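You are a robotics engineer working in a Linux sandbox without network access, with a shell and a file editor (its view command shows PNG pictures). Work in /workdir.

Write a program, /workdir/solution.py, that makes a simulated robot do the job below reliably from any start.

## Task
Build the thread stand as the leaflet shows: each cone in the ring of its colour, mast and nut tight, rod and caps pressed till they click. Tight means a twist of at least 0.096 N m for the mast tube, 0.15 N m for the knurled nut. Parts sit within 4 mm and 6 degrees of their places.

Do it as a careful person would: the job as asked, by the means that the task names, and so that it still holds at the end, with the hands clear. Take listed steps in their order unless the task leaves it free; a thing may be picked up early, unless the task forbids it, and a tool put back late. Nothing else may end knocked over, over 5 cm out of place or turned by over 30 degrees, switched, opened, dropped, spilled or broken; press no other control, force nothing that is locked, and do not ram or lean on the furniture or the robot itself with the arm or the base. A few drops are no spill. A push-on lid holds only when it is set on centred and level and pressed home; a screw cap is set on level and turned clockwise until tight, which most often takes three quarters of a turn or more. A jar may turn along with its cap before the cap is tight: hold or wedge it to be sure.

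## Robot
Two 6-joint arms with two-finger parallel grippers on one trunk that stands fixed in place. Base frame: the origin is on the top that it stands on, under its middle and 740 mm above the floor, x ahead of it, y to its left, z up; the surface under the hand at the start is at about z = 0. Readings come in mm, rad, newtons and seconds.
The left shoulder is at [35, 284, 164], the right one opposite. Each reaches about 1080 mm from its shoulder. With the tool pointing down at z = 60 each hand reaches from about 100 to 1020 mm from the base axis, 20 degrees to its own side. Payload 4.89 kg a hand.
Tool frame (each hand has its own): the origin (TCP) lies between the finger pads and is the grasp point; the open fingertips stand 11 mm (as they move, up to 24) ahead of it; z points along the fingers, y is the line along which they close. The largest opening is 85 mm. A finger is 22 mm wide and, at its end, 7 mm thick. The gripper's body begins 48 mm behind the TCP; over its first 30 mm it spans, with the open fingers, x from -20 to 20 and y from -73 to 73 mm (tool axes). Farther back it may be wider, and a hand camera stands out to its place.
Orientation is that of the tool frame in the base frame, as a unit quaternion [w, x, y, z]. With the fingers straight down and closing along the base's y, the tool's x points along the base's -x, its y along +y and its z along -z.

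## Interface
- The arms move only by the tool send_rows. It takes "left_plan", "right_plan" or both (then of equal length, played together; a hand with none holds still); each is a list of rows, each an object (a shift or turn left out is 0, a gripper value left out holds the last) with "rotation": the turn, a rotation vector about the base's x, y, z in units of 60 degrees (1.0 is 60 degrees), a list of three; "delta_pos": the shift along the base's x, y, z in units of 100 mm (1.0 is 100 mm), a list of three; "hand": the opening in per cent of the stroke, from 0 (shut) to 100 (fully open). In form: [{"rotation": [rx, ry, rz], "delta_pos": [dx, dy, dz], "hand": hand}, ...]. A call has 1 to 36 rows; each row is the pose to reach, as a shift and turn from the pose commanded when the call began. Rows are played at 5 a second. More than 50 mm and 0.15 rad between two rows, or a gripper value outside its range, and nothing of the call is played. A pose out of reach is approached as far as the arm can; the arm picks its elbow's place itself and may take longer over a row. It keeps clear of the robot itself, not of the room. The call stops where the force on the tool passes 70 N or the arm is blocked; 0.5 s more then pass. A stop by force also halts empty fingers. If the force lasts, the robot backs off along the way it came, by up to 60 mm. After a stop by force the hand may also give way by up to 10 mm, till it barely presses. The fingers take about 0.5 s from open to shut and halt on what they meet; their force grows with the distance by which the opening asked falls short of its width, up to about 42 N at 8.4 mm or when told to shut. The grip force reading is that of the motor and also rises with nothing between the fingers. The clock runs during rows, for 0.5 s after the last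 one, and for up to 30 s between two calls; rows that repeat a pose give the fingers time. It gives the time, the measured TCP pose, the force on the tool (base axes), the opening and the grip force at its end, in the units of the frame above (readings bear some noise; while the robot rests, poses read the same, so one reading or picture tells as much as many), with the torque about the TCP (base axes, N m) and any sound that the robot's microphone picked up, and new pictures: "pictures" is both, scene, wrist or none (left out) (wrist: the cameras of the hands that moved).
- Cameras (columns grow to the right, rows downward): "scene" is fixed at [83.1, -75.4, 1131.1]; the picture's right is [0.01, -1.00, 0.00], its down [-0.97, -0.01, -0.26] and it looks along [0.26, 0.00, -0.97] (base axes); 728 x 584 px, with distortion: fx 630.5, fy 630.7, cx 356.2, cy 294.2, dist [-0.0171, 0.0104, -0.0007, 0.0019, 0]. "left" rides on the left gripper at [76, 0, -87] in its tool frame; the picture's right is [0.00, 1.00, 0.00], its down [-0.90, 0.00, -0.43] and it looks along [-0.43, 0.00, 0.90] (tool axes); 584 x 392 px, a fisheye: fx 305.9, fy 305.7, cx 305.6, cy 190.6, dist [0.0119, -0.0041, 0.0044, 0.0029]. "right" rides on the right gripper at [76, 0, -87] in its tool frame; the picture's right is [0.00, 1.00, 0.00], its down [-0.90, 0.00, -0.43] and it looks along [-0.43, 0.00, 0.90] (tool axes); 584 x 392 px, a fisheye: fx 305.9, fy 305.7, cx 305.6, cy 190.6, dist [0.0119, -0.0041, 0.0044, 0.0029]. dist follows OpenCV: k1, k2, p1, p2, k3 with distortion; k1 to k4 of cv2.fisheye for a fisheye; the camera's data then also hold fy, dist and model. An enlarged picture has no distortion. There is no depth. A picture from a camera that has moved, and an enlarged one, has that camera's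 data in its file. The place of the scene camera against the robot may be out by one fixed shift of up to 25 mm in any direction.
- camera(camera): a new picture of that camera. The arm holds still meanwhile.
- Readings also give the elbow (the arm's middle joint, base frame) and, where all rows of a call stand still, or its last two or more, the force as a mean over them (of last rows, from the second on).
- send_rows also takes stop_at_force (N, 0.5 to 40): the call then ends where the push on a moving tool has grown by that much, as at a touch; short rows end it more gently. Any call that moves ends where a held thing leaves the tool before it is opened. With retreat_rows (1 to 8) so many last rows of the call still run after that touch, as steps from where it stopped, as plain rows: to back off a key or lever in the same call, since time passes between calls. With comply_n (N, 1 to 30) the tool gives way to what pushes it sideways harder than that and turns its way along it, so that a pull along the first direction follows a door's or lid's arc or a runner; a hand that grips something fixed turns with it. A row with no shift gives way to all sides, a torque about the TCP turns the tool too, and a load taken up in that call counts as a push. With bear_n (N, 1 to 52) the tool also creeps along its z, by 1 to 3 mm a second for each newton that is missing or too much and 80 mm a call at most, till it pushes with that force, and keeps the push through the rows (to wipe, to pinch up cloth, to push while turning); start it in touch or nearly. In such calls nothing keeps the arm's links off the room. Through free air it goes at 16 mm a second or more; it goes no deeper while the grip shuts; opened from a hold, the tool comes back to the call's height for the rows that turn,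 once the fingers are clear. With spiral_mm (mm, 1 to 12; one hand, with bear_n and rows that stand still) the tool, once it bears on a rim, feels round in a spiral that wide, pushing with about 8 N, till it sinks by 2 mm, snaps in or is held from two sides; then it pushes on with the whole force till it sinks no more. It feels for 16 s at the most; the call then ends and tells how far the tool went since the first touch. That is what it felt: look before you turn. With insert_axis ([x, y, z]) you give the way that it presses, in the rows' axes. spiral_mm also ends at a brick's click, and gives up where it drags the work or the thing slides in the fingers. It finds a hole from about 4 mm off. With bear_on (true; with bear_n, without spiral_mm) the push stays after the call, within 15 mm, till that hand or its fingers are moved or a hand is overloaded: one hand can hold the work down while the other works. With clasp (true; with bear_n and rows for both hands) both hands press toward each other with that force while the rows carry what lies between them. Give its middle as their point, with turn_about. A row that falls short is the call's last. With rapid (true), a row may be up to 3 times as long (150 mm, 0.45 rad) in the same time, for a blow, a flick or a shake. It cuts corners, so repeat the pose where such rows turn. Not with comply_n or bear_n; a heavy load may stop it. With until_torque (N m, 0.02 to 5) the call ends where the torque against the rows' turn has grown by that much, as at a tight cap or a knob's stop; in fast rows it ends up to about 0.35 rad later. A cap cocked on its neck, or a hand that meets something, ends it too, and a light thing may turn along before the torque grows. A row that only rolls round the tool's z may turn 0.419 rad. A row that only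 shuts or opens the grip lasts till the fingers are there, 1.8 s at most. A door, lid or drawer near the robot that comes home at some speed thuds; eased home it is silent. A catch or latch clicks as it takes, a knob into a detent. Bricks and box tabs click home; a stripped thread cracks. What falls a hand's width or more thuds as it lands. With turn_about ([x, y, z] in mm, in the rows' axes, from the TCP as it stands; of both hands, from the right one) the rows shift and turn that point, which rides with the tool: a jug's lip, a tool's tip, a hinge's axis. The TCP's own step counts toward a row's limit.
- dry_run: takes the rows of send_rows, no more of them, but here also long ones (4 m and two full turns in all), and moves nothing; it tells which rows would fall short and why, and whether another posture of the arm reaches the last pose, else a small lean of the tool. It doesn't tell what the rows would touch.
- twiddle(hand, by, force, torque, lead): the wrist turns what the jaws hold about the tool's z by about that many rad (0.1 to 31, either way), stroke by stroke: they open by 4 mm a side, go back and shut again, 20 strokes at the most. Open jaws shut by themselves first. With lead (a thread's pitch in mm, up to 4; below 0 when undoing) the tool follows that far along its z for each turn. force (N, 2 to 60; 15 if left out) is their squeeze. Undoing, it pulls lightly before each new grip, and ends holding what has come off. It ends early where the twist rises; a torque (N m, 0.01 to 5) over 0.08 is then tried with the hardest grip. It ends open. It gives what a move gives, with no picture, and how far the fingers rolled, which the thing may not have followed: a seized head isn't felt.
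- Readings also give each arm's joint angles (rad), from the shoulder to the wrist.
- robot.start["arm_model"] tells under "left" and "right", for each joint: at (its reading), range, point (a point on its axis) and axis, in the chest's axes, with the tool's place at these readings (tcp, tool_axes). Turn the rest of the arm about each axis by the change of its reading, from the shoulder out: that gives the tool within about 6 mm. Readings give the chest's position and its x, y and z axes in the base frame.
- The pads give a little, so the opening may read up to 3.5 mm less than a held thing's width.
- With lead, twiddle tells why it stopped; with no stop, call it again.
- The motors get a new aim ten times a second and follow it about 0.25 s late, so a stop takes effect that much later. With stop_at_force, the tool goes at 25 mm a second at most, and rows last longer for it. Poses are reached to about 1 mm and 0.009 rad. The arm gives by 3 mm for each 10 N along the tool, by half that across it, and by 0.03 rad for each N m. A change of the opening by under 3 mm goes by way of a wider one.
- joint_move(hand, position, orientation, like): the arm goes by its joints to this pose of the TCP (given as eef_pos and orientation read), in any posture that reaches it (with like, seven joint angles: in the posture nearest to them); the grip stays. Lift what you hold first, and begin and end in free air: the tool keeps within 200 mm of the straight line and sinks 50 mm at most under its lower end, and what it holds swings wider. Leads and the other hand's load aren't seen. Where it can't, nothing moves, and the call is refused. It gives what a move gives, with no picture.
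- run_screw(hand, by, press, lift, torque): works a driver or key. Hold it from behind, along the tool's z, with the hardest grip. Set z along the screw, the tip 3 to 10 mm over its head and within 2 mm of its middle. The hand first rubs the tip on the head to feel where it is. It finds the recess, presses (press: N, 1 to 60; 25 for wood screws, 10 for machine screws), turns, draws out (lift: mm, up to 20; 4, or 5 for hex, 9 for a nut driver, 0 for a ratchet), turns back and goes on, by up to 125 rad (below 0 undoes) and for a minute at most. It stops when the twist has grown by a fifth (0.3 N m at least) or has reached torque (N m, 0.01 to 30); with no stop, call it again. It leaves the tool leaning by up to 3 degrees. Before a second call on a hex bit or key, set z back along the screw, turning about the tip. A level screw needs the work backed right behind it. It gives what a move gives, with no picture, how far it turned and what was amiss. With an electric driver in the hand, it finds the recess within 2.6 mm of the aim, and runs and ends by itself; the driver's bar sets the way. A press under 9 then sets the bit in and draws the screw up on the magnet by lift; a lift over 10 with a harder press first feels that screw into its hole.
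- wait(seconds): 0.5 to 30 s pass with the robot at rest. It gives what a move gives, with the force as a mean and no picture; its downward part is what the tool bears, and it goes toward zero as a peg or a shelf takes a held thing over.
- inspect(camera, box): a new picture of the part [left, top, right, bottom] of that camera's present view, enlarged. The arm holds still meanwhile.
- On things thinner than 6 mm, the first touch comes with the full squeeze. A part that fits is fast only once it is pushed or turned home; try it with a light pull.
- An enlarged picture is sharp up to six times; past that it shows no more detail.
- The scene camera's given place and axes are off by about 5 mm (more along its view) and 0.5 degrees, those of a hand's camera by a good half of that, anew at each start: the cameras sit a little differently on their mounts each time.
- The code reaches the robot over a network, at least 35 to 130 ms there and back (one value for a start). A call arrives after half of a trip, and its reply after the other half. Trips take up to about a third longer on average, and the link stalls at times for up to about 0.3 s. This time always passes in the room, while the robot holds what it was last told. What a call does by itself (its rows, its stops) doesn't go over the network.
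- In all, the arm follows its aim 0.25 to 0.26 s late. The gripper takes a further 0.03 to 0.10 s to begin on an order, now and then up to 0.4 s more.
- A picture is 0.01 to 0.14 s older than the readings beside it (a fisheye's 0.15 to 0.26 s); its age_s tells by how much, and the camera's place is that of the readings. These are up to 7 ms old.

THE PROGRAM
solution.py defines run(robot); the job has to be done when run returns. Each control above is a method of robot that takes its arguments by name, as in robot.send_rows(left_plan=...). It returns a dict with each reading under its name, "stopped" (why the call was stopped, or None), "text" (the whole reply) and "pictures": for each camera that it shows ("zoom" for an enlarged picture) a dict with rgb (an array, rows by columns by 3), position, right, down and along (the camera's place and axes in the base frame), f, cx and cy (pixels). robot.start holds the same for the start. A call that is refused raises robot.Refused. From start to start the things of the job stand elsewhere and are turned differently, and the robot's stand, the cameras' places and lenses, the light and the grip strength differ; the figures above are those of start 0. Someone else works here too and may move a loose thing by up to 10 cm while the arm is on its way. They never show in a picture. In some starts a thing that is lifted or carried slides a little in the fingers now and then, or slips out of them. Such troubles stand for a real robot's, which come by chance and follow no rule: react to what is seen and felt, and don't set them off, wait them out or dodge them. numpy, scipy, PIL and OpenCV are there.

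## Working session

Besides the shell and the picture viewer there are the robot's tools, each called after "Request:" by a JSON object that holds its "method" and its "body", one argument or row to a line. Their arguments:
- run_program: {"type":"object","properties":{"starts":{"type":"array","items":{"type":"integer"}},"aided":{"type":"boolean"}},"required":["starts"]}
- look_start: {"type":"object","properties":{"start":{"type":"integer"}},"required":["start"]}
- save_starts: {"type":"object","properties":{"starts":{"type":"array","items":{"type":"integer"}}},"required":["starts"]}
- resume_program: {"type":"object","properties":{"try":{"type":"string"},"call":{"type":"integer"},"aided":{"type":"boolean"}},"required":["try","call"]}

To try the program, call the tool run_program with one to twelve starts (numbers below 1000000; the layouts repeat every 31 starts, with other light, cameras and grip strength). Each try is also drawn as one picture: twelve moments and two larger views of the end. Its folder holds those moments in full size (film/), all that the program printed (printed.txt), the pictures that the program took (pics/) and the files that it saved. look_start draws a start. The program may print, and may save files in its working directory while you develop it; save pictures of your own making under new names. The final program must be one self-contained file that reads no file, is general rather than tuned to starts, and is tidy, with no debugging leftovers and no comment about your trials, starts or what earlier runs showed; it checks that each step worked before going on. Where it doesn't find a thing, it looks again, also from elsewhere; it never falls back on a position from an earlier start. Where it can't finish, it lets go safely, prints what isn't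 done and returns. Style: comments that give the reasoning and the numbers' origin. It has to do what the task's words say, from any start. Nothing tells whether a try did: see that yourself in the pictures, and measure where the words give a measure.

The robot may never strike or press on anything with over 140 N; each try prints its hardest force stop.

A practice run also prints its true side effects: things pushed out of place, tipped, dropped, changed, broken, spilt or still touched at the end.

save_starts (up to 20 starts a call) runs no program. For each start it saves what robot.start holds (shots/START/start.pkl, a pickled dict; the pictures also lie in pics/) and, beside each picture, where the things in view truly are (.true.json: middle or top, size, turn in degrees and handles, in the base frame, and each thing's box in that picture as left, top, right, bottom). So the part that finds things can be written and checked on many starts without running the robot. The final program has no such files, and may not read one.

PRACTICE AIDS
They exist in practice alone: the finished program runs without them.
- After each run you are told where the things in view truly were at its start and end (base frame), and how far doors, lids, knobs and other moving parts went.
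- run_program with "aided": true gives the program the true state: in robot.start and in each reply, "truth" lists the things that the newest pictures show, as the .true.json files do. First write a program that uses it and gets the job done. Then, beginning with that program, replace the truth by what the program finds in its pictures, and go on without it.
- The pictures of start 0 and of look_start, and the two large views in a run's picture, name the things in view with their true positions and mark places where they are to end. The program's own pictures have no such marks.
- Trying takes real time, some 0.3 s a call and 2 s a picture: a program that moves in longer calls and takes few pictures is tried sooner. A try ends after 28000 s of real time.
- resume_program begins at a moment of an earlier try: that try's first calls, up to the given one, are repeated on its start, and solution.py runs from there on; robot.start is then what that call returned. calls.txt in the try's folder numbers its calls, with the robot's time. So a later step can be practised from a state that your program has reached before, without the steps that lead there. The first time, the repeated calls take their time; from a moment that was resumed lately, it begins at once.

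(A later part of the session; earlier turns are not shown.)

```bash
cd /workdir; cat dev/p/p7a_scout.py dev/p/p6_cell.py
```

```text
# ---------------------------------------------------------- keeping track of things

SURE = 0.65  # shadows and the leaflet's drawings reach merits of about 0.6


class Scout(Cell):
    """Finds bench, base and loose parts, and finds them again when they have moved."""

    def __init__(self, robot):
        super().__init__(robot)
        self.lost_at = None  # where a part was last seen or felt that is now missing

    def look_round(self):
        """Find the bench and the cones; returns the pictures, each with the hand that took it.

        While nothing is known, each hand only rises, draws in and rolls; its arm does not swing.
        """
        views = []
        for rolls in ((-1.5, 1.5), (2.9, 0.0)):
            for hand in self.hands:
                heading, lift, elbow, _, _, roll = hand.joints
                reach = min(UPPER_ARM * np.sin(lift) + FOREARM * np.sin(lift + elbow), 320)
                lift = np.arcsin((reach - FOREARM * np.sin(1.2)) / UPPER_ARM)
                poses = arm_links(hand.side, np.array([[heading, lift, 1.2 - lift, 1.2, np.pi / 2, turn]
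                                                       for turn in (roll, *rolls)]))[0]
                for via, pose in zip(poses, poses[1:]):
                    hand.play(as_rows(joint_path(hand.side, [hand.aim, via, pose]), ROW_SHIFT))
                    views.append((hand, hand.picture()))
            self.bench = find_bench([view for _, view in views])
            if self.bench:
                for _, view in views:
                    self.take_in(view, CONES.values())
                return views
        raise Trouble('the trays are not to be seen')

    def survey(self, first_views):
        """Calibrate both cameras, place the bench again with that knowledge, and find all loose parts."""
        self.use(self.right)
        self.use(self.left)
        for hand, view in first_views:
            view.correct(hand.correction)
        self.bench.middle = (find_bench([view for _, view in first_views]) or self.bench).middle
        self.search(set(ORDER))

    def use(self, hand):
        """Get the other arm out of the way; before its first use, calibrate this hand's camera."""
        self.give_way(hand)
        if hand.calibrated:
            return
        # The mount is out by some mm and tenths of a degree. Views of the base from
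        # four sides agree only under the true mount.
        self.find_stand(hand)
        rings = carry(self.stand.pose, RINGS).reshape(-1, 3)
        views = [self.look_at(hand, rings, 35, distance, slant, hand.side * bearing) for distance, slant, bearing in
                 ((370, 0.55, 0.4), (300, 0.1, -0.4), (370, 0.55, -1.3), (370, 0.4, -2.4))]
        solids = [solid for part in self.parts for solid in part.solids]
        pose, borne_out = fit_base(views, self.stand.pose, solids, 14, calibrate=hand)
        if borne_out < 0.75:
            hand.correction = np.zeros(6)
            raise Trouble(f'the {hand.name} pictures of the base disagree')
        hand.calibrated, self.stand.pose, self.stand.colours = True, pose, ring_colours(views[1], pose)

    def screens(self, hand):
        """What may hide the base from a hand's camera."""
        return self.obstacles() + (Part(hand.held, hand.pose @ hand.hold).solids if hand.held else [])

    def find_stand(self, hand):
        """Look for the base round where it was, or between the trays: from above, then from the sides."""
        around = self.stand.pose if self.stand else frame(self.bench.middle - [40, 0, 0])
        for slant, bearing, reach in ((0.0, None, 130), (0.35, -1.5 * hand.side, 200), (0.35, 0.0, 260)):
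            view = self.look_at(hand, around[:3, 3] + 110 * circle(16) + UP * 20, reach, 500, slant, bearing)
            seeds = around @ frame(axes=about(2, np.arange(-np.pi / 4, np.pi / 4, 0.04)))
            for pose in sweep(BASE, view, seeds, reach)[:5]:
                known, self.bench.stand = self.stand, self.stand or Stand(pose)
                self.stand.pose = pose
                if self.measure_stand(hand, view):
                    self.match_colours(view)
                    return
                self.stand.pose, self.bench.stand = around, known
        raise Trouble('the base is not to be seen')

    def match_colours(self, view):
        """The base's outline repeats every quarter turn; the colours tell which spindle is which."""
        if self.stand.colours:
            seen = np.array(ring_colours(view, self.stand.pose))
            quarters = max(range(4), key=lambda k: (np.roll(seen, -k) == self.stand.colours).sum())
            self.stand.pose = self.stand.pose @ frame(axes=about(2, quarters * np.pi / 2))

    def measure_stand(self, hand, view):
        """Correct the base's pose by a picture; False if it is not within some mm of where it was."""
        pose, borne_out = fit_base([view], self.stand.pose, self.screens(hand), 6)
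        if borne_out > 0.7:
            self.stand.pose = pose
        return borne_out > 0.7

    def still_loose(self, kind):
        return ORDER.count(kind) - [entry[0] for entry in self.stand.on_pins].count(kind)

    def missing(self, kind):
        return sum(part.kind is kind and part.merit >= SURE for part in self.parts) < self.still_loose(kind)

    def take_in(self, view, kinds=None, fallen=(), last_seen=None):
        """Bring the list of loose parts up to date with a picture; returns those that it shows."""
        kinds = kinds or [kind for kind in dict.fromkeys(ORDER) if self.still_loose(kind)]
        fixed = self.bench.furniture() + (self.stand.uprights() if self.stand else [])
        shown = [find_kind(kind, view, self.bench, fixed, *(True, last_seen) * (kind in fallen)) for kind in kinds]
        shown = distinct([part for part in sum(shown, []) if not (self.stand and self.stand.claims(part))])

        def outdated(part):
            in_sight = support(part.kind, view, part.pose, self.obstacles(without=part))[1]
            return part.kind in kinds and in_sight > 0.85 and view.scale(part.middle) > 1

        self.parts = distinct(shown + [part for part in self.parts if not outdated(part)])
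        return shown

    def search(self, kinds, fallen=()):
        """Picture the table piece by piece until no part of these kinds is missing.

        A piece that stays hidden gets three tries, the second with the far hand.
        """
        cells = level_grid(self.bench.middle[:2], (400, 720), 40, 10).reshape(-1, 3)
        covered = self.bench.furniture() + PEDESTALS[1] + PEDESTALS[-1]
        cells = cells[self.bench.holds(cells, 15) & (gap(cells[:, None], np.zeros(1), covered) > 10)]
        near = norm(cells[:, None] - cells) < 185
        centre, spread = (self.bench.middle, 700) if self.lost_at is None else (self.lost_at, 120)
        likely, tries = np.exp(-norm((cells - centre)[:, :2]) / spread), np.zeros(len(cells))
        hand = max(self.hands, key=lambda hand: norm(hand.aim[:3, 3] - self.park_pose(hand)[:3, 3]))
        while any(map(self.missing, kinds)) and (tries < 3).any():
            sides = np.where(cells[:, 1] > self.bench.middle[1] / 2, 1, -1) * np.where(tries == 1, -1, 1)
            weights = likely * (tries < 3) * 0.1 ** tries * np.where(sides == hand.side, 1, 0.25)
            patch = near[np.argmax(near @ weights)] & (tries < 3)
            hand = self.left if (weights * sides)[patch].sum() > 0 else self.right
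            tries[patch] += 1
            self.arrangement = ARRANGEMENTS[int(tries[patch].min() == 2)]
            try:
                self.use(hand)
                view = self.look_at(hand, cells[patch], 70, 520, 0.1 + 0.15 * (tries[patch].min() - 1))
            except Trouble:
                continue
            shown = self.take_in(view, fallen=fallen)
            tries[view.sees(cells[:, None] + 22 * circle(4)).all(1) & ~hidden_by(self.obstacles(), view.eye, cells)] = 3
            for part in shown:
                if part.kind in fallen and part.merit < SURE and part in self.parts and self.missing(part.kind):
                    with contextlib.suppress(Trouble):
                        self.look_again(hand, part)
        self.lost_at = None

    def choose(self, kind):
        """The loose part of a kind to take next: the one nearest to the base."""
        if self.lost_at is not None or not any(part.kind is kind for part in self.parts):
            self.search([kind], fallen=[kind])
        parts = [part for part in self.parts if part.kind is kind]
        if not parts:
            raise Trouble(f'no {kind.name} is to be seen')
        costs = [norm(part.middle - self.stand.pose[:3, 3]) / 30 - 30 * part.merit for part in parts]
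        return parts[np.argmin(costs + self.variety(len(parts)))]

    def look_again(self, hand, part):
        """A close look at a part and its neighbours: the part as it lies now, and the picture."""
        slant = 0.4 * part.pose[2, 2] if part.kind in (MAST, ROD) else 0.0  # seen end on, they are mere dots
        view = self.look_at(hand, part.points, max(100 - part.kind.sprawl, 50), 250 + part.kind.height / 2, slant)
        self.parts.remove(part)
        found = [other for other in self.take_in(view, None, [part.kind], part.pose) if other.kind is part.kind]
        if not found:
            self.lost_at = part.middle
            raise Trouble(f'the {part.kind.name} is no longer where it was')
        part = min(found, key=lambda other: norm(other.middle - part.middle))
        return self.replace(part), view

    def replace(self, part):
        """Enter a part in the list in place of whatever was thought to lie there."""
        self.parts = [other for other in self.parts if len(distinct([part, other])) == 2] + [part]
        return part

    def pin_down(self, part, views):
        """A part's height and tilt from two pictures taken from different sides."""
        starts = [part.pose]
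        if part.pose[2, 2] > 0.85:
            upright = turned_about(part.pose, part.middle, swing(part.pose[:3, 2], UP))
            starts = [upright, part.pose, *turned_about(upright, part.middle, rotation(0.3 * circle(6)))]
        doubt, solids = (3, 3, 3, 0.05, 0.05, 0.1), self.obstacles(without=part)
        found = best_fit(part.kind, views, starts, doubt, solids)
        if part.kind is NUT and found.pose[2, 2] > 0.85:  # on its head it shows all the same edges, and its boss too
            flipped = found.pose @ frame(20 * UP, about(0, np.pi))
            found = max(found, best_fit(NUT, views, [flipped], doubt, solids), key=lambda option: option.merit)
        if found.merit < 0.55:
            self.lost_at = part.middle
            raise Trouble(f'the {part.kind.name} has moved between two pictures')
        if part.kind.height < 50 and found.pose[2, 2] > np.cos(0.07):  # any edge here would tilt it by more
            pose = turned_about(found.pose, found.middle, swing(found.pose[:3, 2], UP))
            sunk = self.bench.level(pose[None, :3, 3])[0] - pose[2, 3]
            found = Part(part.kind, shifted(pose, UP * np.clip(sunk, 0, 3)), found.merit)
        return self.replace(found)

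    def measure_hold(self, hand):
        """Find the held part's pose in the fingers; it may have slid, or pivoted between them."""
        kind = hand.held

        def look(margin, slides, pivots):
            view = hand.picture(with_margin(carry(hand.pose @ hand.hold, kind.sparse), margin))
            tool, pinch = hand.pose_in(view), UP * (fingertip(hand.opening) - 6)
            moves = np.array(list(itertools.product(slides, slides, np.unique(np.outer(pivots, (-1, 1))))))
            starts = [tool @ shifted(turned_about(hand.hold, pinch, about(1, pivot)), (x, 0, z))
                      for x, z, pivot in moves[np.argsort(norm(moves * [1, 1, 40]))]]
            # Pointing away from the camera, a part would show so few edges that any picture bears them out.
            shown = [edges.lengths @ view.sees(edges.points) for edges in (kind.edges(view, pose) for pose in starts)]
            starts = [pose for pose, length in zip(starts, shown) if length >= 0.6 * shown[0]]
            found = best_fit(kind, [view], starts, (1.5, 1.5, 1.5, 0.04, 0.04, 0.1))
            if found.merit > 0.6:
                hand.hold = np.linalg.inv(tool) @ found.pose
            return found.merit

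        if look(10, [0], (0, 0.03)) < (0.79 if kind.colour else 0.74):
            look(40, (0, -5, 5, -10, 10), (0, 0.1, 0.25, 0.5, 0.8, 1.1, 1.4))
            if look(10, [0], (0, 0.03)) < 0.6:
                raise Trouble(f'the {kind.name} is not to be made out in the fingers')


# ------------------------------------------------------- both arms in their room

OVER_ALL = 108.0  # the top of the tallest loose part, a cone on a tray

# One arm works while the other waits at a berth, an angle of its first joint. That is usually outward, but there
# its shoulder may cover a part. The robot's shapes are a little slimmer than those modelled here, so where nothing
# else serves, poses with a smaller gap are put to it in a dry run. Costs count roughly as rows to be played.
Arrangement = namedtuple('Arrangement', 'cost berth self_gap')
OUTWARD = -1.0
ARRANGEMENTS = [Arrangement(cost + extra, berth, self_gap) for extra, self_gap in ((0, SELF_GAP), (150, 12.0))
                for cost, berth in ((0, OUTWARD), (45, -2.7), (55, 0.0), (65, 0.9))]


def with_margin(points, margin):
    """Points all round the given ones, to frame them in a picture."""
    return (points[:, None] + margin * np.concatenate([circle(8), [UP, -UP]])).reshape(-1, 3)


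class Cell:
    """Moves the hands about the room without touching anything, and points their cameras."""

    def __init__(self, robot):
        readings, self.sounds = dict(robot.start), []
        self.left, self.right = self.hands = [Hand(robot, name, readings, self.sounds) for name in ('left', 'right')]
        self.left.other, self.right.other = self.right, self.left
        self.bench = None
        self.parts = []  # the loose ones
        self.setbacks = 0  # failed attempts at the present step
        self.arrangement = ARRANGEMENTS[0]
        self.random = np.random.default_rng(0)

    @property
    def stand(self):
        return self.bench and self.bench.stand

    def variety(self, count):
        """Random costs that grow with the setbacks, so that a choice that failed is not just repeated."""
        return self.random.uniform(0, 12 * self.setbacks, count)

    def obstacles(self, without=None):
        """All that stands on the table, less one loose part or one (kind, place) of the stand."""
        return (self.bench.furniture() + (self.stand.uprights(without) if self.stand else [])
                + [solid for part in self.parts if part is not without for solid in part.solids])

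    def arranged(self, plan, *arguments):
        """Choose the arrangement under which a plan comes cheapest; returns that plan's result, or None."""
        least, chosen, best = np.inf, ARRANGEMENTS[0], None
        for self.arrangement in ARRANGEMENTS:
            result = self.arrangement.cost < least and plan(*arguments)
            if result and result.cost + self.arrangement.cost < least:
                least, chosen, best = result.cost + self.arrangement.cost, self.arrangement, result
        self.arrangement = chosen
        return best

    def arm_solids(self, hand, pose):
        """An arm, with its tool at a pose, as an obstacle for the other one; the robot wants 40 % more gap here."""
        links = arm_links(hand.side, joints_for(hand.side, pose[None])[0])[1]
        grip, camera = carry(pose, np.array([[0, 0, -45.0], [40, 0, -90]]))
        return [Solid.rod(grip, camera, 85, rounded=True)] + [
            Solid.rod(a[0], b[0], radius + 1.4 * self.arrangement.self_gap, rounded=True)
            for a, b, radius in links.values()]

    @staticmethod
    def heel_gaps(hand, headings, solids):
        """The upper arm's lower end swings round the pedestal so low that it can brush a standing cone."""
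        heels = SHOULDER + np.einsum('nij,kj->nki', about(2, -headings), [(0, -120, 0), (0, -155, 0)])
        return gap(heels * [1, hand.side, 1], np.full(2, 90.0), solids)

    def swing_range(self, hand):
        """How far the first joint can go either way before the heel nears a loose part."""
        limits = []
        for way in (-1, 1):
            headings = hand.joints[0] + way * np.arange(0, 4, 0.03)
            gaps = self.heel_gaps(hand, headings, [solid for part in self.parts for solid in part.solids])
            limits.append(headings[np.argmax(np.r_[gaps[:-1] < min(0, gaps[0]), True])])
        return limits

    def room(self, hand, poses, opening, solids, load=None, floor=-np.inf):
        """The free space round arm and hand at each pose; -inf where the arm cannot get."""
        low, high = self.swing_range(hand)
        headings = joints_for(hand.side, poses)[0][:, 0]
        return np.where((low < headings) & (headings < high),
                        clearance(hand.side, poses, opening, solids, load, floor, self.arrangement.self_gap), -np.inf)

    def travel(self, hand, goal, opening=None):
        """Go to a pose in free air: directly if that is clear, else over the top."""
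        solids = self.bench.surfaces() + self.obstacles() + self.arm_solids(hand.other, hand.other.pose)
        widths = {hand.opening, hand.opening if opening is None else opening}
        start, best = hand.aim, None
        ends = np.array([start, goal])

        def margins(poses):
            """Free space, and height over the loose parts: someone may have moved one unseen."""
            return np.array([np.min([self.room(hand, poses, width, solids, hand.load) for width in widths], 0),
                             lowest(poses, hand.opening, hand.load) - OVER_ALL])

        def raised(pose, height):
            return shifted(pose, UP * max(0.0, height - pose[2, 3]))

        def routes():
            yield [start, goal]
            for height in max(start[2, 3], goal[2, 3]) + np.array([0, 50, 110, 180, 260]):
                yield [start, raised(start, height), raised(goal, height), goal]
            joints = joints_for(hand.side, ends)[0]
            for tipped in (0.12, 0.25):  # a stretched arm cannot rise straight, but can tip back
                yield [start, *arm_links(hand.side, joints - [0, tipped, 0, 0, 0, 0])[0], goal]
            for lift, elbow in ((0.0, 1.6), (-0.3, 1.7), (-0.1, 1.2), (-0.6, 1.7), (0.3, 1.3)):
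                joints[:, 1:5] = lift, elbow, lift + elbow, np.pi / 2
                for rise in (0, 80):
                    yield [start, shifted(start, UP * rise), *arm_links(hand.side, joints)[0],
                           shifted(goal, UP * rise), goal]
            for count, rise in itertools.product(range(2, 0 if best else len(hand.trail) + 1), (0, 120)):
                yield [start, *hand.trail[:count], shifted(goal, UP * rise), goal]  # out of a corner as it came in
            for _ in range(0 if best else 40):
                steps = self.random.uniform((-40, -40, 0), (40, 40, 90), (2, 3))
                via = self.random.uniform((0, -0.3, 1.2, 1.2, 1.3, -1), (1, 0.4, 1.8, 1.9, 1.8, 1), (1, 6))
                yield [start, shifted(start, steps[0]), *arm_links(hand.side, via)[0], shifted(goal, steps[1]), goal]

        at_ends = margins(ends)
        if at_ends[0, 1] < 0:
            raise Trouble(f'no room for the {hand.name} hand at its goal')
        for corners in routes():
            path = joint_path(hand.side, corners)
            if path is None:
                continue
            # Rows cut corners a little: 22 mm are kept free, except close to a narrower end.
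            tested = path[1::2]
            wanted = np.full((2, len(tested)), 22.0)
            for end, there in zip(ends, np.maximum(at_ends.T, -OVER_ALL)):
                away = norm(tested[:, :3, 3] - end[:3, 3]) + 30 * norm(turn_of(tested[:, :3, :3] @ end[:3, :3].T))
                wanted = np.minimum(wanted, there[:, None] - 2 + np.outer((0.1, 0.6), np.maximum(away - 15, 0)))
            have = margins(tested)
            lack = (wanted - have).max()
            if have[0].min() < min(6.0, at_ends[0].min() - 1.5, at_ends[0].min() / 2) or (best and lack > best[0]):
                continue
            rows = as_rows(path, 40.0 if hand.held else ROW_SHIFT)
            if hand.may_play(rows):
                best = lack, rows, corners[::-1]
                if lack <= 0:
                    break
        if best is None:
            raise Trouble(f'no free way for the {hand.name} hand')
        _, rows, hand.trail = best
        stopped = hand.play(rows, opening)
        if stopped:
            raise Trouble(f'the {hand.name} hand was stopped on its way ({stopped})')

    def rise(self, hand, least=0.0):
        """Come up over the loose parts, straight or back along the fingers, as far as there is room."""
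        height = max(OVER_ALL + 10 - lowest(hand.aim[None], hand.opening, hand.load)[0], least)
        ways = [UP, hand.aim[:3, 2] / min(hand.aim[2, 2], -0.55)][::1 if hand.held else -1]
        if height <= 0:
            return None
        for share, way in itertools.product((1, 0.7, 0.4), ways[:1] if hand.held in (MAST, ROD) else ways):
            poses = shifted(hand.aim, np.outer(np.linspace(0, share * height, 6), way))
            room = clearance(hand.side, poses, hand.opening, self.obstacles(), self_gap=0)
            if room.min() >= min(room[0] - 2, 0) and hand.may_play(poses[1:]):
                return hand.line(poses[-1], step=18)
        return None

    def park_pose(self, hand, berth=None):
        """Folded up and swung as far towards the berth as walls and parts allow."""
        berth = self.arrangement.berth if berth is None else berth
        headings = np.clip(np.arange(0.9, berth - 0.05, -0.1), *np.add(self.swing_range(hand), (0.03, -0.03)))
        forearm = 1.35 if berth < 0 else 0.6  # over the table it rears up, for the other arm to pass below
        poses = arm_links(hand.side, np.array([[heading, lift, forearm - lift, forearm, np.pi / 2, 0.0]
                                               for heading in headings for lift in (-0.25, -0.5)]))[0]
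        room = np.minimum(clearance(hand.side, poses, WIDEST, self.bench.furniture()), 25).reshape(-1, 2)
        first = np.argmax(room.max(1))
        last = first + np.argmax(np.r_[room[first + 1:].max(1) < 25, True])
        return poses[2 * last + np.argmax(room[last])]

    def park(self, hand, berth=None):
        pose = self.park_pose(hand, berth)
        if norm(hand.aim[:3, 3] - pose[:3, 3]) > 20:
            self.travel(hand, pose)

    def parked(self, hand):
        return self.arm_solids(hand, self.park_pose(hand))

    def give_way(self, hand):
        """Park the other arm; if this one is in its way, this one withdraws first."""
        try:
            self.park(hand.other)
        except Trouble:
            self.park(hand, OUTWARD)
            self.park(hand.other)

    def effort(self, hand, poses):
        """About how many rows it takes the hand to get to each pose."""
        roll = np.abs(joints_for(hand.side, poses)[0] - hand.joints) @ [0.3, 0, 0, 0.3, 0.3, 1]
        return norm(np.c_[(poses[:, :3, 3] - hand.aim[:3, 3]) / ROW_SHIFT, roll / ROW_TURN]) + self.variety(len(poses))

    def viewpoints(self, hand, points, distance, slant, bearing):
        """Tool poses from which the camera has a free sight of the points, the best first.

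        The line of sight should be `slant` off the vertical, heading for `bearing` if one is given.
        """
        heading, lean, aside, farther = np.array(list(itertools.product(
            np.arange(24) * np.pi / 12, slant + np.array([0, -0.2, 0.2, 0.4, 0.6]), (0, -0.35, 0.35), (1, 1.3)))).T
        axes = about(2, heading) @ about(0, aside)
        sight = np.einsum('nij,nj->ni', axes, about(1, -lean) @ -UP)
        # The target is put 14 degrees above the picture's middle, where no finger
        # is in the way; that line is 0.2 rad off the tool's axis.
        axes = axes @ about(1, 0.2 - lean) @ FINGERS_DOWN
        eyes = (points.min(0) + points.max(0)) / 2 - sight * (distance * farther)[:, None]
        poses = frame(eyes - axes @ hand.mount[:3, 3], axes)
        cost = self.effort(hand, poses) + 40 * (farther - 1) + 10 * np.abs(aside)
        if bearing is None:
            cost += 80 * np.abs(angle_between(sight, -UP) - slant)
        else:
            cost += 120 * angle_between(sight, about(2, bearing) @ about(1, -slant) @ -UP)
        things = self.obstacles()
        other_arm = self.arm_solids(hand.other, hand.other.pose)
        free = self.room(hand, poses, WIDEST, things + other_arm, hand.load, OVER_ALL) > 22
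        things = [solid for solid in things if solid.distance(points).min() > 0.5]
        points = points[::len(points) // 40 + 1]
        others = arm_balls(hand.other.side, hand.other.pose, hand.other.opening)
        order, best = [i for i in np.argsort(cost) if free[i]], np.inf
        for i in order:
            if cost[i] > best + 10:
                cost[i] += 200
                continue
            hidden = behind(np.concatenate([arm_balls(hand.side, poses[i], WIDEST), others]), eyes[i], points)
            cost[i] += 200 * (hidden | hidden_by(things, eyes[i], points)).mean()
            best = min(best, cost[i])
        return poses[sorted(order, key=lambda i: cost[i])]

    def look_at(self, hand, points, margin, distance, slant=0.0, bearing=None, also=()):
        """Take the camera to a viewpoint for the points, and picture them and those in `also`, with a margin."""
        for pose in self.viewpoints(hand, points, distance, slant, bearing)[:5]:
            before = hand.aim
            try:
                self.travel(hand, pose, None if hand.held else WIDEST)
            except Trouble:
                if hand.aim is before:  # no way there: try the next
                    continue
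                raise
            return hand.picture(with_margin(np.vstack([points, *also]), margin))
        raise Trouble(f'the {hand.name} camera finds no viewpoint')
```

```bash
cd /workdir; cat dev/p/p7b_handler.py
```

```text
# ------------------------------------------------------ picking up and setting down

# The part's width between the fingers, and how low on the part they reach. The
# first grip leaves the part free to go on its pin; a second one, round the
# foot, serves to turn a part that has fallen on its head, or to pull one clear.
Grip = namedtuple('Grip', 'width lowest')
GRIPS = {MAST: [Grip(18.3, 125)], PAD: [Grip(55.3, 3)], HOLDER: [Grip(39, 15), Grip(41, -6)],
         **{cone: [Grip(46.5, 60), Grip(54, 15)] for cone in CONES.values()}, CAP: [Grip(17.5, 5), Grip(35.5, -9)],
         ROD: [Grip(5.7, 99)], GUIDE: [Grip(26, 3)], NUT: [Grip(26.2, 4.5), Grip(26.2, -16)]}
LET_GO = 12.0  # how far the fingers open to let go

Grasp = namedtuple('Grasp', 'cost hand pose approach width opening direct makeshift')
Seating = namedtuple('Seating', 'cost place hover')
Resting = namedtuple('Resting', 'cost pose')


def tool_on(grip, yaws, lean=0.0, depth=11.0):
    """Tool poses in the part's frame, leaning off its axis (camera upward if positive).

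    The axis crosses the fingers, 11 mm to either side, at `depth` behind their tips.
    """
    axes = about(2, yaws) @ about(1, lean) @ FINGERS_DOWN
    height = grip.lowest + depth * abs(np.cos(lean)) + 11 * abs(np.sin(lean))
    return frame(UP * height - axes[..., 2] * (fingertip(grip.width) - depth), axes)


def meets_palm(kind, tool, width):
    """Whether the part would meet more of the gripper than its fingers."""
    balls = hand_balls(width)
    balls = balls[balls[:, 2] < -30]
    return gap(carry(tool[None], balls[:, :3]), balls[:, 3], Part(kind, frame()).solids)[0] < 0


def release_height(kind, tools):
    """The spindle's tip must not reach the palm, so pads and holders slide down the last bit by themselves."""
    return np.maximum(tools[..., 2, 3], SPINDLE_TOP - PALM + 5 if kind in (PAD, HOLDER) else -np.inf)


class Handler(Scout):
    """Plans grasps from which a part can be put in place, and carries them out."""

    def __init__(self, robot):
        super().__init__(robot)
        self.barred = []  # (hand, berth of the other, pose) that the robot has refused in the present step

    def least_room(self, hand, stages, opening, solids):
        """For each of several ways, given as poses stage by stage, the room at its narrowest stage."""
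        least = np.full(len(stages[0]), np.inf)
        for poses in stages:
            open_ = least > 0
            if open_.any():
                least[open_] = np.minimum(least[open_], self.room(hand, poses[open_], opening, solids))
        return least

    def strain(self, hand, poses):
        """Cost of poses with the arm stretched, swung towards the other or far rolled; endless near a barred one."""
        joints = joints_for(hand.side, poses)[0]
        cost = np.maximum([0.9 - joints[:, 2], joints[:, 0] - 0.9, np.abs(joints[:, 5]) - 1.2], 0).T @ [40, 40, 8]
        for barred_hand, berth, pose in self.barred:
            if (barred_hand, berth) == (hand, self.arrangement.berth):
                apart = np.linalg.inv(pose) @ poses
                cost[(norm(apart[:, :3, 3]) < 20) & (norm(turn_of(apart[:, :3, :3])) < 0.2)] = np.inf
        return cost

    def plan_seating(self, hand, kind, hold, width, things):
        """The best place and turn of the hand for putting a part, held so, on its pin; or None."""
        places, solids = self.stand.free_places(kind), things + self.bench.surfaces() + self.parked(hand.other)
        count = 4 if kind is GUIDE else 24
        spun = frame(axes=about(2, np.arange(count) * 2 * np.pi / count)) @ np.linalg.inv(hold)
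        home = np.concatenate([self.stand.at(place, SEATS[kind].home) @ spun for place in places])
        above = shifted(home, UP * (self.stand.top() + 20 - SEATS[kind].home))
        home[:, 2, 3] = release_height(kind, home)
        # Hovering 45 mm aside, the camera sees the pin past the part.
        hover = shifted(above, -45 * unit((home[:, :3, 0] + home[:, :3, 2]) * [1, 1, 0]))
        room = self.least_room(hand, [home, (2 * home + above) / 3, above, hover], width + LET_GO, solids)
        cost = 0.5 * self.effort(hand, hover) + self.strain(hand, home) + 2 * np.maximum(12 - room, 0)
        cost = np.where(room > 1.5, cost, np.inf)
        best = np.argmin(cost)
        return Seating(cost[best], places[best // count], hover[best]) if cost[best] < np.inf else None

    def free_spots(self, part):
        """Level places with room all round, near a part and easy to reach."""
        cells = level_grid(self.bench.middle[:2], (300, 510), 30, 0).reshape(-1, 3)
        cells[:, 2] = self.bench.level(cells)
        solids = self.obstacles(without=part) + [self.stand.plate()]
        room = gap(cells[:, None] + 8 * UP, np.array([part.kind.sprawl]), solids, 80.0)
        from_arms = norm(np.abs(cells[:, :2]) - SHOULDER[:2])
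        cost = norm(cells - part.middle) / 12 + np.abs(from_arms - 400) / 6 - room
        usable = self.bench.holds(cells, part.kind.sprawl + 30) & (room > 20) & (from_arms > 280)
        order = [i for i in np.argsort(cost) if usable[i] and self.bench.even(cells[i], part.kind.radius + 10)]
        return cells[order[:40:4]]

    def plan_resting(self, hand, kind, hold, width, spots, things):
        """The best pose for setting a part, held so, down on one of the spots.

        It should stand, or lean so little that it rocks upright; failing that it is laid flat.
        From a makeshift grip it is put down as it was found.
        """
        upright, solids = np.linalg.inv(hold), things + self.parked(hand.other)
        lean, hinge = angle_between(upright[:3, 2], -UP), unit(np.cross(upright[:3, 2], -UP))
        tilts = np.unique(np.maximum(lean - np.array([1.15, 0.9, 0.6]), 0))
        tilts = [] if kind in (MAST, ROD) else [tilt for tilt in tilts if tilt < 0.45 or kind.height < 50]
        ways = [(tilt, frame(axes=rotation(tilt * hinge)) @ upright) for tilt in tilts + [np.pi / 2] * int(lean > 0.7)]
        if hand.held and hand.makeshift is not None:
            ways = [(0.0, frame(axes=hand.makeshift))]
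        for tilt, tool in ways:
            points = carry(tool @ hold, kind.points)
            bottom = min(points[:, 2].min(), lowest(tool[None], width)[0] - 1)
            if points[:, 2].min() - bottom > 13 or not len(spots):
                continue
            spun = frame(axes=about(2, np.arange(16) * np.pi / 8)) @ shifted(tool, -np.r_[points.mean(0)[:2], bottom])
            poses = np.concatenate([shifted(spun, spot) for spot in spots])
            room = self.least_room(hand, [poses, shifted(poses, -60 * poses[:, :3, 2]), shifted(poses, 70 * UP),
                                          shifted(poses, 140 * UP)], width + LET_GO, solids)
            cost = (0.5 * self.effort(hand, poses) + self.strain(hand, poses) + 0.1 * np.arange(len(poses))
                    + np.where(room > 5, np.maximum(25 - room, 0), np.inf))
            if cost.min() < np.inf:
                return Resting(60 * tilt, poses[np.argmin(cost)])
        return None

    def sequel(self, hand, kind, hold, width, for_pin, spots, things):
        """What a grip is good for: its extra cost, and whether the part can go straight to its pin."""
        if for_pin and self.plan_seating(hand, kind, hold, width, things):
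            return 0.0, True
        resting = self.plan_resting(hand, kind, hold, width, spots, things)
        return resting.cost if resting else np.inf, False

    def rate_grasps(self, hand, kind, poses, width, opening, solids):
        """Costs of grasp poses, endless where there is no room, and the poses from which they are approached."""
        # The approach begins above all loose parts; mast and rod have to leave their blocks straight upward.
        back = np.minimum((OVER_ALL + 12 - lowest(poses, opening)) / poses[:, 2, 2], -60)[:, None] * poses[:, :3, 2]
        stages = [shifted(poses, share * back) for share in (0, 0.15, 0.35, 0.6, 1)]
        lifted = [shifted(poses, 45 * UP)] if kind in (MAST, ROD) else []
        room = self.least_room(hand, stages + lifted, opening, solids)
        if room.max() < 2.5:
            return np.full(len(poses), np.inf), stages[-1]
        ground = np.min([self.room(hand, poses, spread, self.bench.surfaces())
                         for spread in (width, min(opening + 5, WIDEST))], 0)
        cost = (0.4 * self.effort(hand, stages[-1]) + self.strain(hand, poses) + 2 * np.maximum(12 - room, 0)
                + 8 * np.maximum(0.5 - ground, 0) + 30 * np.abs(poses[:, 2, 1]))
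        return np.where((room > 2.5) & (ground > -1.5), cost, np.inf), stages[-1]

    def plan_makeshift(self, part, hands):
        """Any grip at all on a part that has got into a corner, only to carry it into the open; or None."""
        kind, points, options, best = part.kind, carry(part.pose, part.kind.points), [], None
        solids = {hand: self.obstacles() + self.parked(hand.other) for hand in hands if not part.in_block}
        turns = about(2, np.arange(24) * np.pi / 12)
        for height in np.linspace(0, kind.height, int(kind.height / 30) + 3)[1:-1]:
            centre = carry(part.pose, UP * height)[0]
            bands = [local[np.abs(local[:, 0]) < 12, 1] for local in (points - centre) @ turns]  # between the fingers
            least = min(map(np.ptp, bands))
            options += [(1.5 * (np.ptp(band) - least) + abs(height - kind.height / 2) / 2, np.ptp(band), turn,
                         centre + turn[:, 1] * (band.min() + band.max()) / 2)
                        for band, turn in zip(bands, turns) if np.ptp(band) < min(2 * least, 70)]
        leans, rolls, depths = np.array(list(itertools.product(
            np.arange(-3, 4) * 0.28, np.arange(-2, 3) * 0.25, (2, 6, 11)))).T
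        options.sort(key=lambda option: option[0])
        for (fixed_cost, width, turn, between), hand in itertools.product(options, solids):
            if best and fixed_cost > best.cost - 25:
                break
            axes, opening = turn @ about(0, rolls) @ about(1, leans) @ FINGERS_DOWN, width + 13
            poses = frame(between - axes[..., 2] * (fingertip(width) - depths)[:, None], axes)
            cost, approaches = self.rate_grasps(hand, kind, poses, width, opening, solids[hand])
            cost += fixed_cost + 2 * (11 - depths)
            i = np.argmin(cost)
            if cost[i] < (best.cost if best else np.inf):
                best = Grasp(cost[i], hand, poses[i], approaches[i], width, opening, False, True)
        return best

    def plan_grasp(self, part, hands, for_pin):
        """The best grasp of a loose part, or None. If it is not direct, the part has to be set down again."""
        kind, best = part.kind, None
        count = 4 if kind is GUIDE else 16 if kind is HOLDER else 24
        yaws = np.arange(count) * 2 * np.pi / count
        on_one_rib = 8 * (kind is HOLDER) * (np.arange(count) % 2 == 0)
        spots, things = self.free_spots(part), self.obstacles(without=part)
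        solids = {hand: things + self.parked(hand.other) for hand in hands}
        leans = (np.arange(-3, 4) if kind is GUIDE else np.r_[-6, -3:10]) * np.pi / 12
        options = sorted((35 * abs(lean) + 20 * number + (11 - depth) + 2.5 * (9 - play), number, lean, depth, play)
                         for number in range(len(GRIPS[kind])) for lean in leans for play in (9, 4)
                         for depth in ((11, 5) if lean else (11,)) if number or lean < 1.6)
        sequels = {}
        for (fixed_cost, number, lean, depth, play), hand in itertools.product(options, hands):
            if best and fixed_cost > best.cost:
                break
            grip = GRIPS[kind][number]
            opening, tools = grip.width + 2 * play + 2, tool_on(grip, yaws, lean, depth)
            steep = (part.pose @ tools)[:, 2, 2] < -0.55
            if not steep.any() or (grip.lowest < 0 and lean < 1.6) or meets_palm(kind, tools[0], grip.width):
                continue
            poses = part.pose @ tools[steep]
            cost, approaches = self.rate_grasps(hand, kind, poses, grip.width, opening, solids[hand])
            cost += fixed_cost + on_one_rib[steep]
            i = np.argmin(cost)
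            if cost[i] >= (best.cost if best else np.inf):
                continue
            if (hand, number, lean) not in sequels:
                # The nut is turned by the wrist, so it has to be held squarely.
                fit_for_pin = for_pin and not number and lean > -0.6 and not (kind is NUT and lean)
                sequels[hand, number, lean] = self.sequel(hand, kind, np.linalg.inv(poses[i]) @ part.pose, grip.width,
                                                          fit_for_pin, spots, things)
            extra, direct = sequels[hand, number, lean]
            extra += 50 * (for_pin and not direct)
            if cost[i] + extra < (best.cost if best else np.inf):
                best = Grasp(cost[i] + extra, hand, poses[i], approaches[i], grip.width, opening, direct, False)
        return best

    def plan_any(self, part, for_pin):
        return (self.arranged(self.plan_grasp, part, self.hands, for_pin)
                or self.arranged(self.plan_makeshift, part, self.hands))

    def close_on(self, hand, part, pose, width, makeshift=False):
        """Go in gently from the approach pose and shut the fingers."""
        if hand.line(pose, step=5, stop_at_force=8):
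            if norm(hand.pose[:3, 3] - pose[:3, 3]) > 3:
                raise Trouble(f'the fingers met something on their way to the {part.kind.name}')
            hand.shift(3 * UP)  # they touched the ground
        # The tips advance as they shut, so empty fingers must not shut all the way this near to the ground.
        least = 0.4 * width if makeshift else max(width - 5, width / 2)
        for opening in (max(least - 2, 0), 0):
            hand.set_opening(opening)
            if not least < hand.opening < min(width + 5, 1.5 * width):
                shut_at = hand.opening
                hand.set_opening(min(max(width, shut_at) + LET_GO, WIDEST))
                raise Trouble(f'the fingers shut to {shut_at:.0f} mm, not on the {part.kind.name}')
        hold = np.linalg.inv(hand.pose) @ part.pose
        if not makeshift:  # the fingers centre the part and bring its axis into their middle plane
            hold = frame(hold[:3, 3] * [1, 0, 1], swing(hold[:3, 2], unit(hold[:3, 2] * [1, 0, 1])) @ hold[:3, :3])
        hand.hold, hand.makeshift = hold, pose[:3, :3] if makeshift else None
        hand.held, hand.width = part.kind, hand.opening

    def take(self, hand, part, for_pin):
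        """Look at a part twice, grip it and lift it; returns whether it can go straight to its pin."""
        self.use(hand)
        part, view = self.look_again(hand, part)
        for attempt in range(8):
            grasp = self.plan_grasp(part, [hand], for_pin) or self.plan_makeshift(part, [hand])
            if grasp is None:
                break
            self.travel(hand, grasp.approach, grasp.opening)
            if attempt == 0:
                part = self.pin_down(part, [view, hand.picture(with_margin(part.points, 15))])
            elif hand.may_play(blend(hand.aim, grasp.pose, np.linspace(0.15, 1.02, 7))):
                self.close_on(hand, part, grasp.pose, grasp.width, grasp.makeshift)
                self.parts.remove(part)
                if self.rise(hand, 45):
                    raise Trouble(f'the {part.kind.name} does not come up')
                return grasp.direct
            else:
                self.barred.append((hand, self.arrangement.berth, grasp.pose))
        raise Trouble(f'the {hand.name} hand cannot get at the {part.kind.name}')

    def let_go(self, hand):
        """Open the fingers and draw them back along their own length."""
        hand.held = None
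        hand.set_opening(min(hand.width + LET_GO, WIDEST))
        hand.shift(-50 * hand.aim[:3, 2], step=25)

    def replan(self, plan, hand, *arguments):
        """Plan for the held part; the other arm changes its berth only if it has to."""
        arguments = hand, hand.held, hand.hold, hand.width, *arguments
        result = plan(*arguments) or self.arranged(plan, *arguments)
        self.give_way(hand)
        return result

    def set_down(self, hand):
        kind = hand.held
        if hand.makeshift is None:
            with contextlib.suppress(Trouble):  # the last measure will do: the part is lowered to a light touch
                self.measure_hold(hand)
        if not hand.held:
            raise Trouble(f'the {kind.name} slipped out of the fingers')
        spots = self.free_spots(Part(kind, hand.pose @ hand.hold))
        resting = self.replan(self.plan_resting, hand, spots, self.obstacles())
        if resting is None:
            raise Trouble(f'there is no room to set the {kind.name} down')
        self.travel(hand, shifted(resting.pose, (OVER_ALL + 10) * UP))
        if hand.line(shifted(resting.pose, -UP), step=5, stop_at_force=5) and hand.pose[2, 3] > resting.pose[2, 3] + 5:
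            raise Trouble(f'the {kind.name} met something on its way down')
        part = Part(kind, hand.pose @ hand.hold, 0.7)
        self.let_go(hand)
        self.parts.append(part)

    def set_aside(self, part):
        """Move a part to a free spot; False if no hand can get at it."""
        grasp = not part.in_block and self.plan_any(part, False)
        if grasp:
            self.take(grasp.hand, part, False)
            self.set_down(grasp.hand)
        return bool(grasp)

    def fetch(self, kind):
        """Return a hand that holds a part of the kind ready for its pin, setting it down in between if need be."""
        for _ in range(5):
            part = self.choose(kind)
            grasp = self.plan_any(part, True)
            if grasp is None:
                neighbours = sorted(self.parts, key=lambda other: other.distance(part.points))[1:4]
                if not any(self.set_aside(other) for other in neighbours if other.distance(part.points) < 90):
                    self.parts.remove(part)  # to be found afresh, in case it was seen wrongly
                    raise Trouble(f'no hand can get at the {kind.name}')
            elif self.take(grasp.hand, part, True):
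                return grasp.hand
            else:
                self.set_down(grasp.hand)
        raise Trouble(f'the {kind.name} does not come to lie so that it can be fitted')
```

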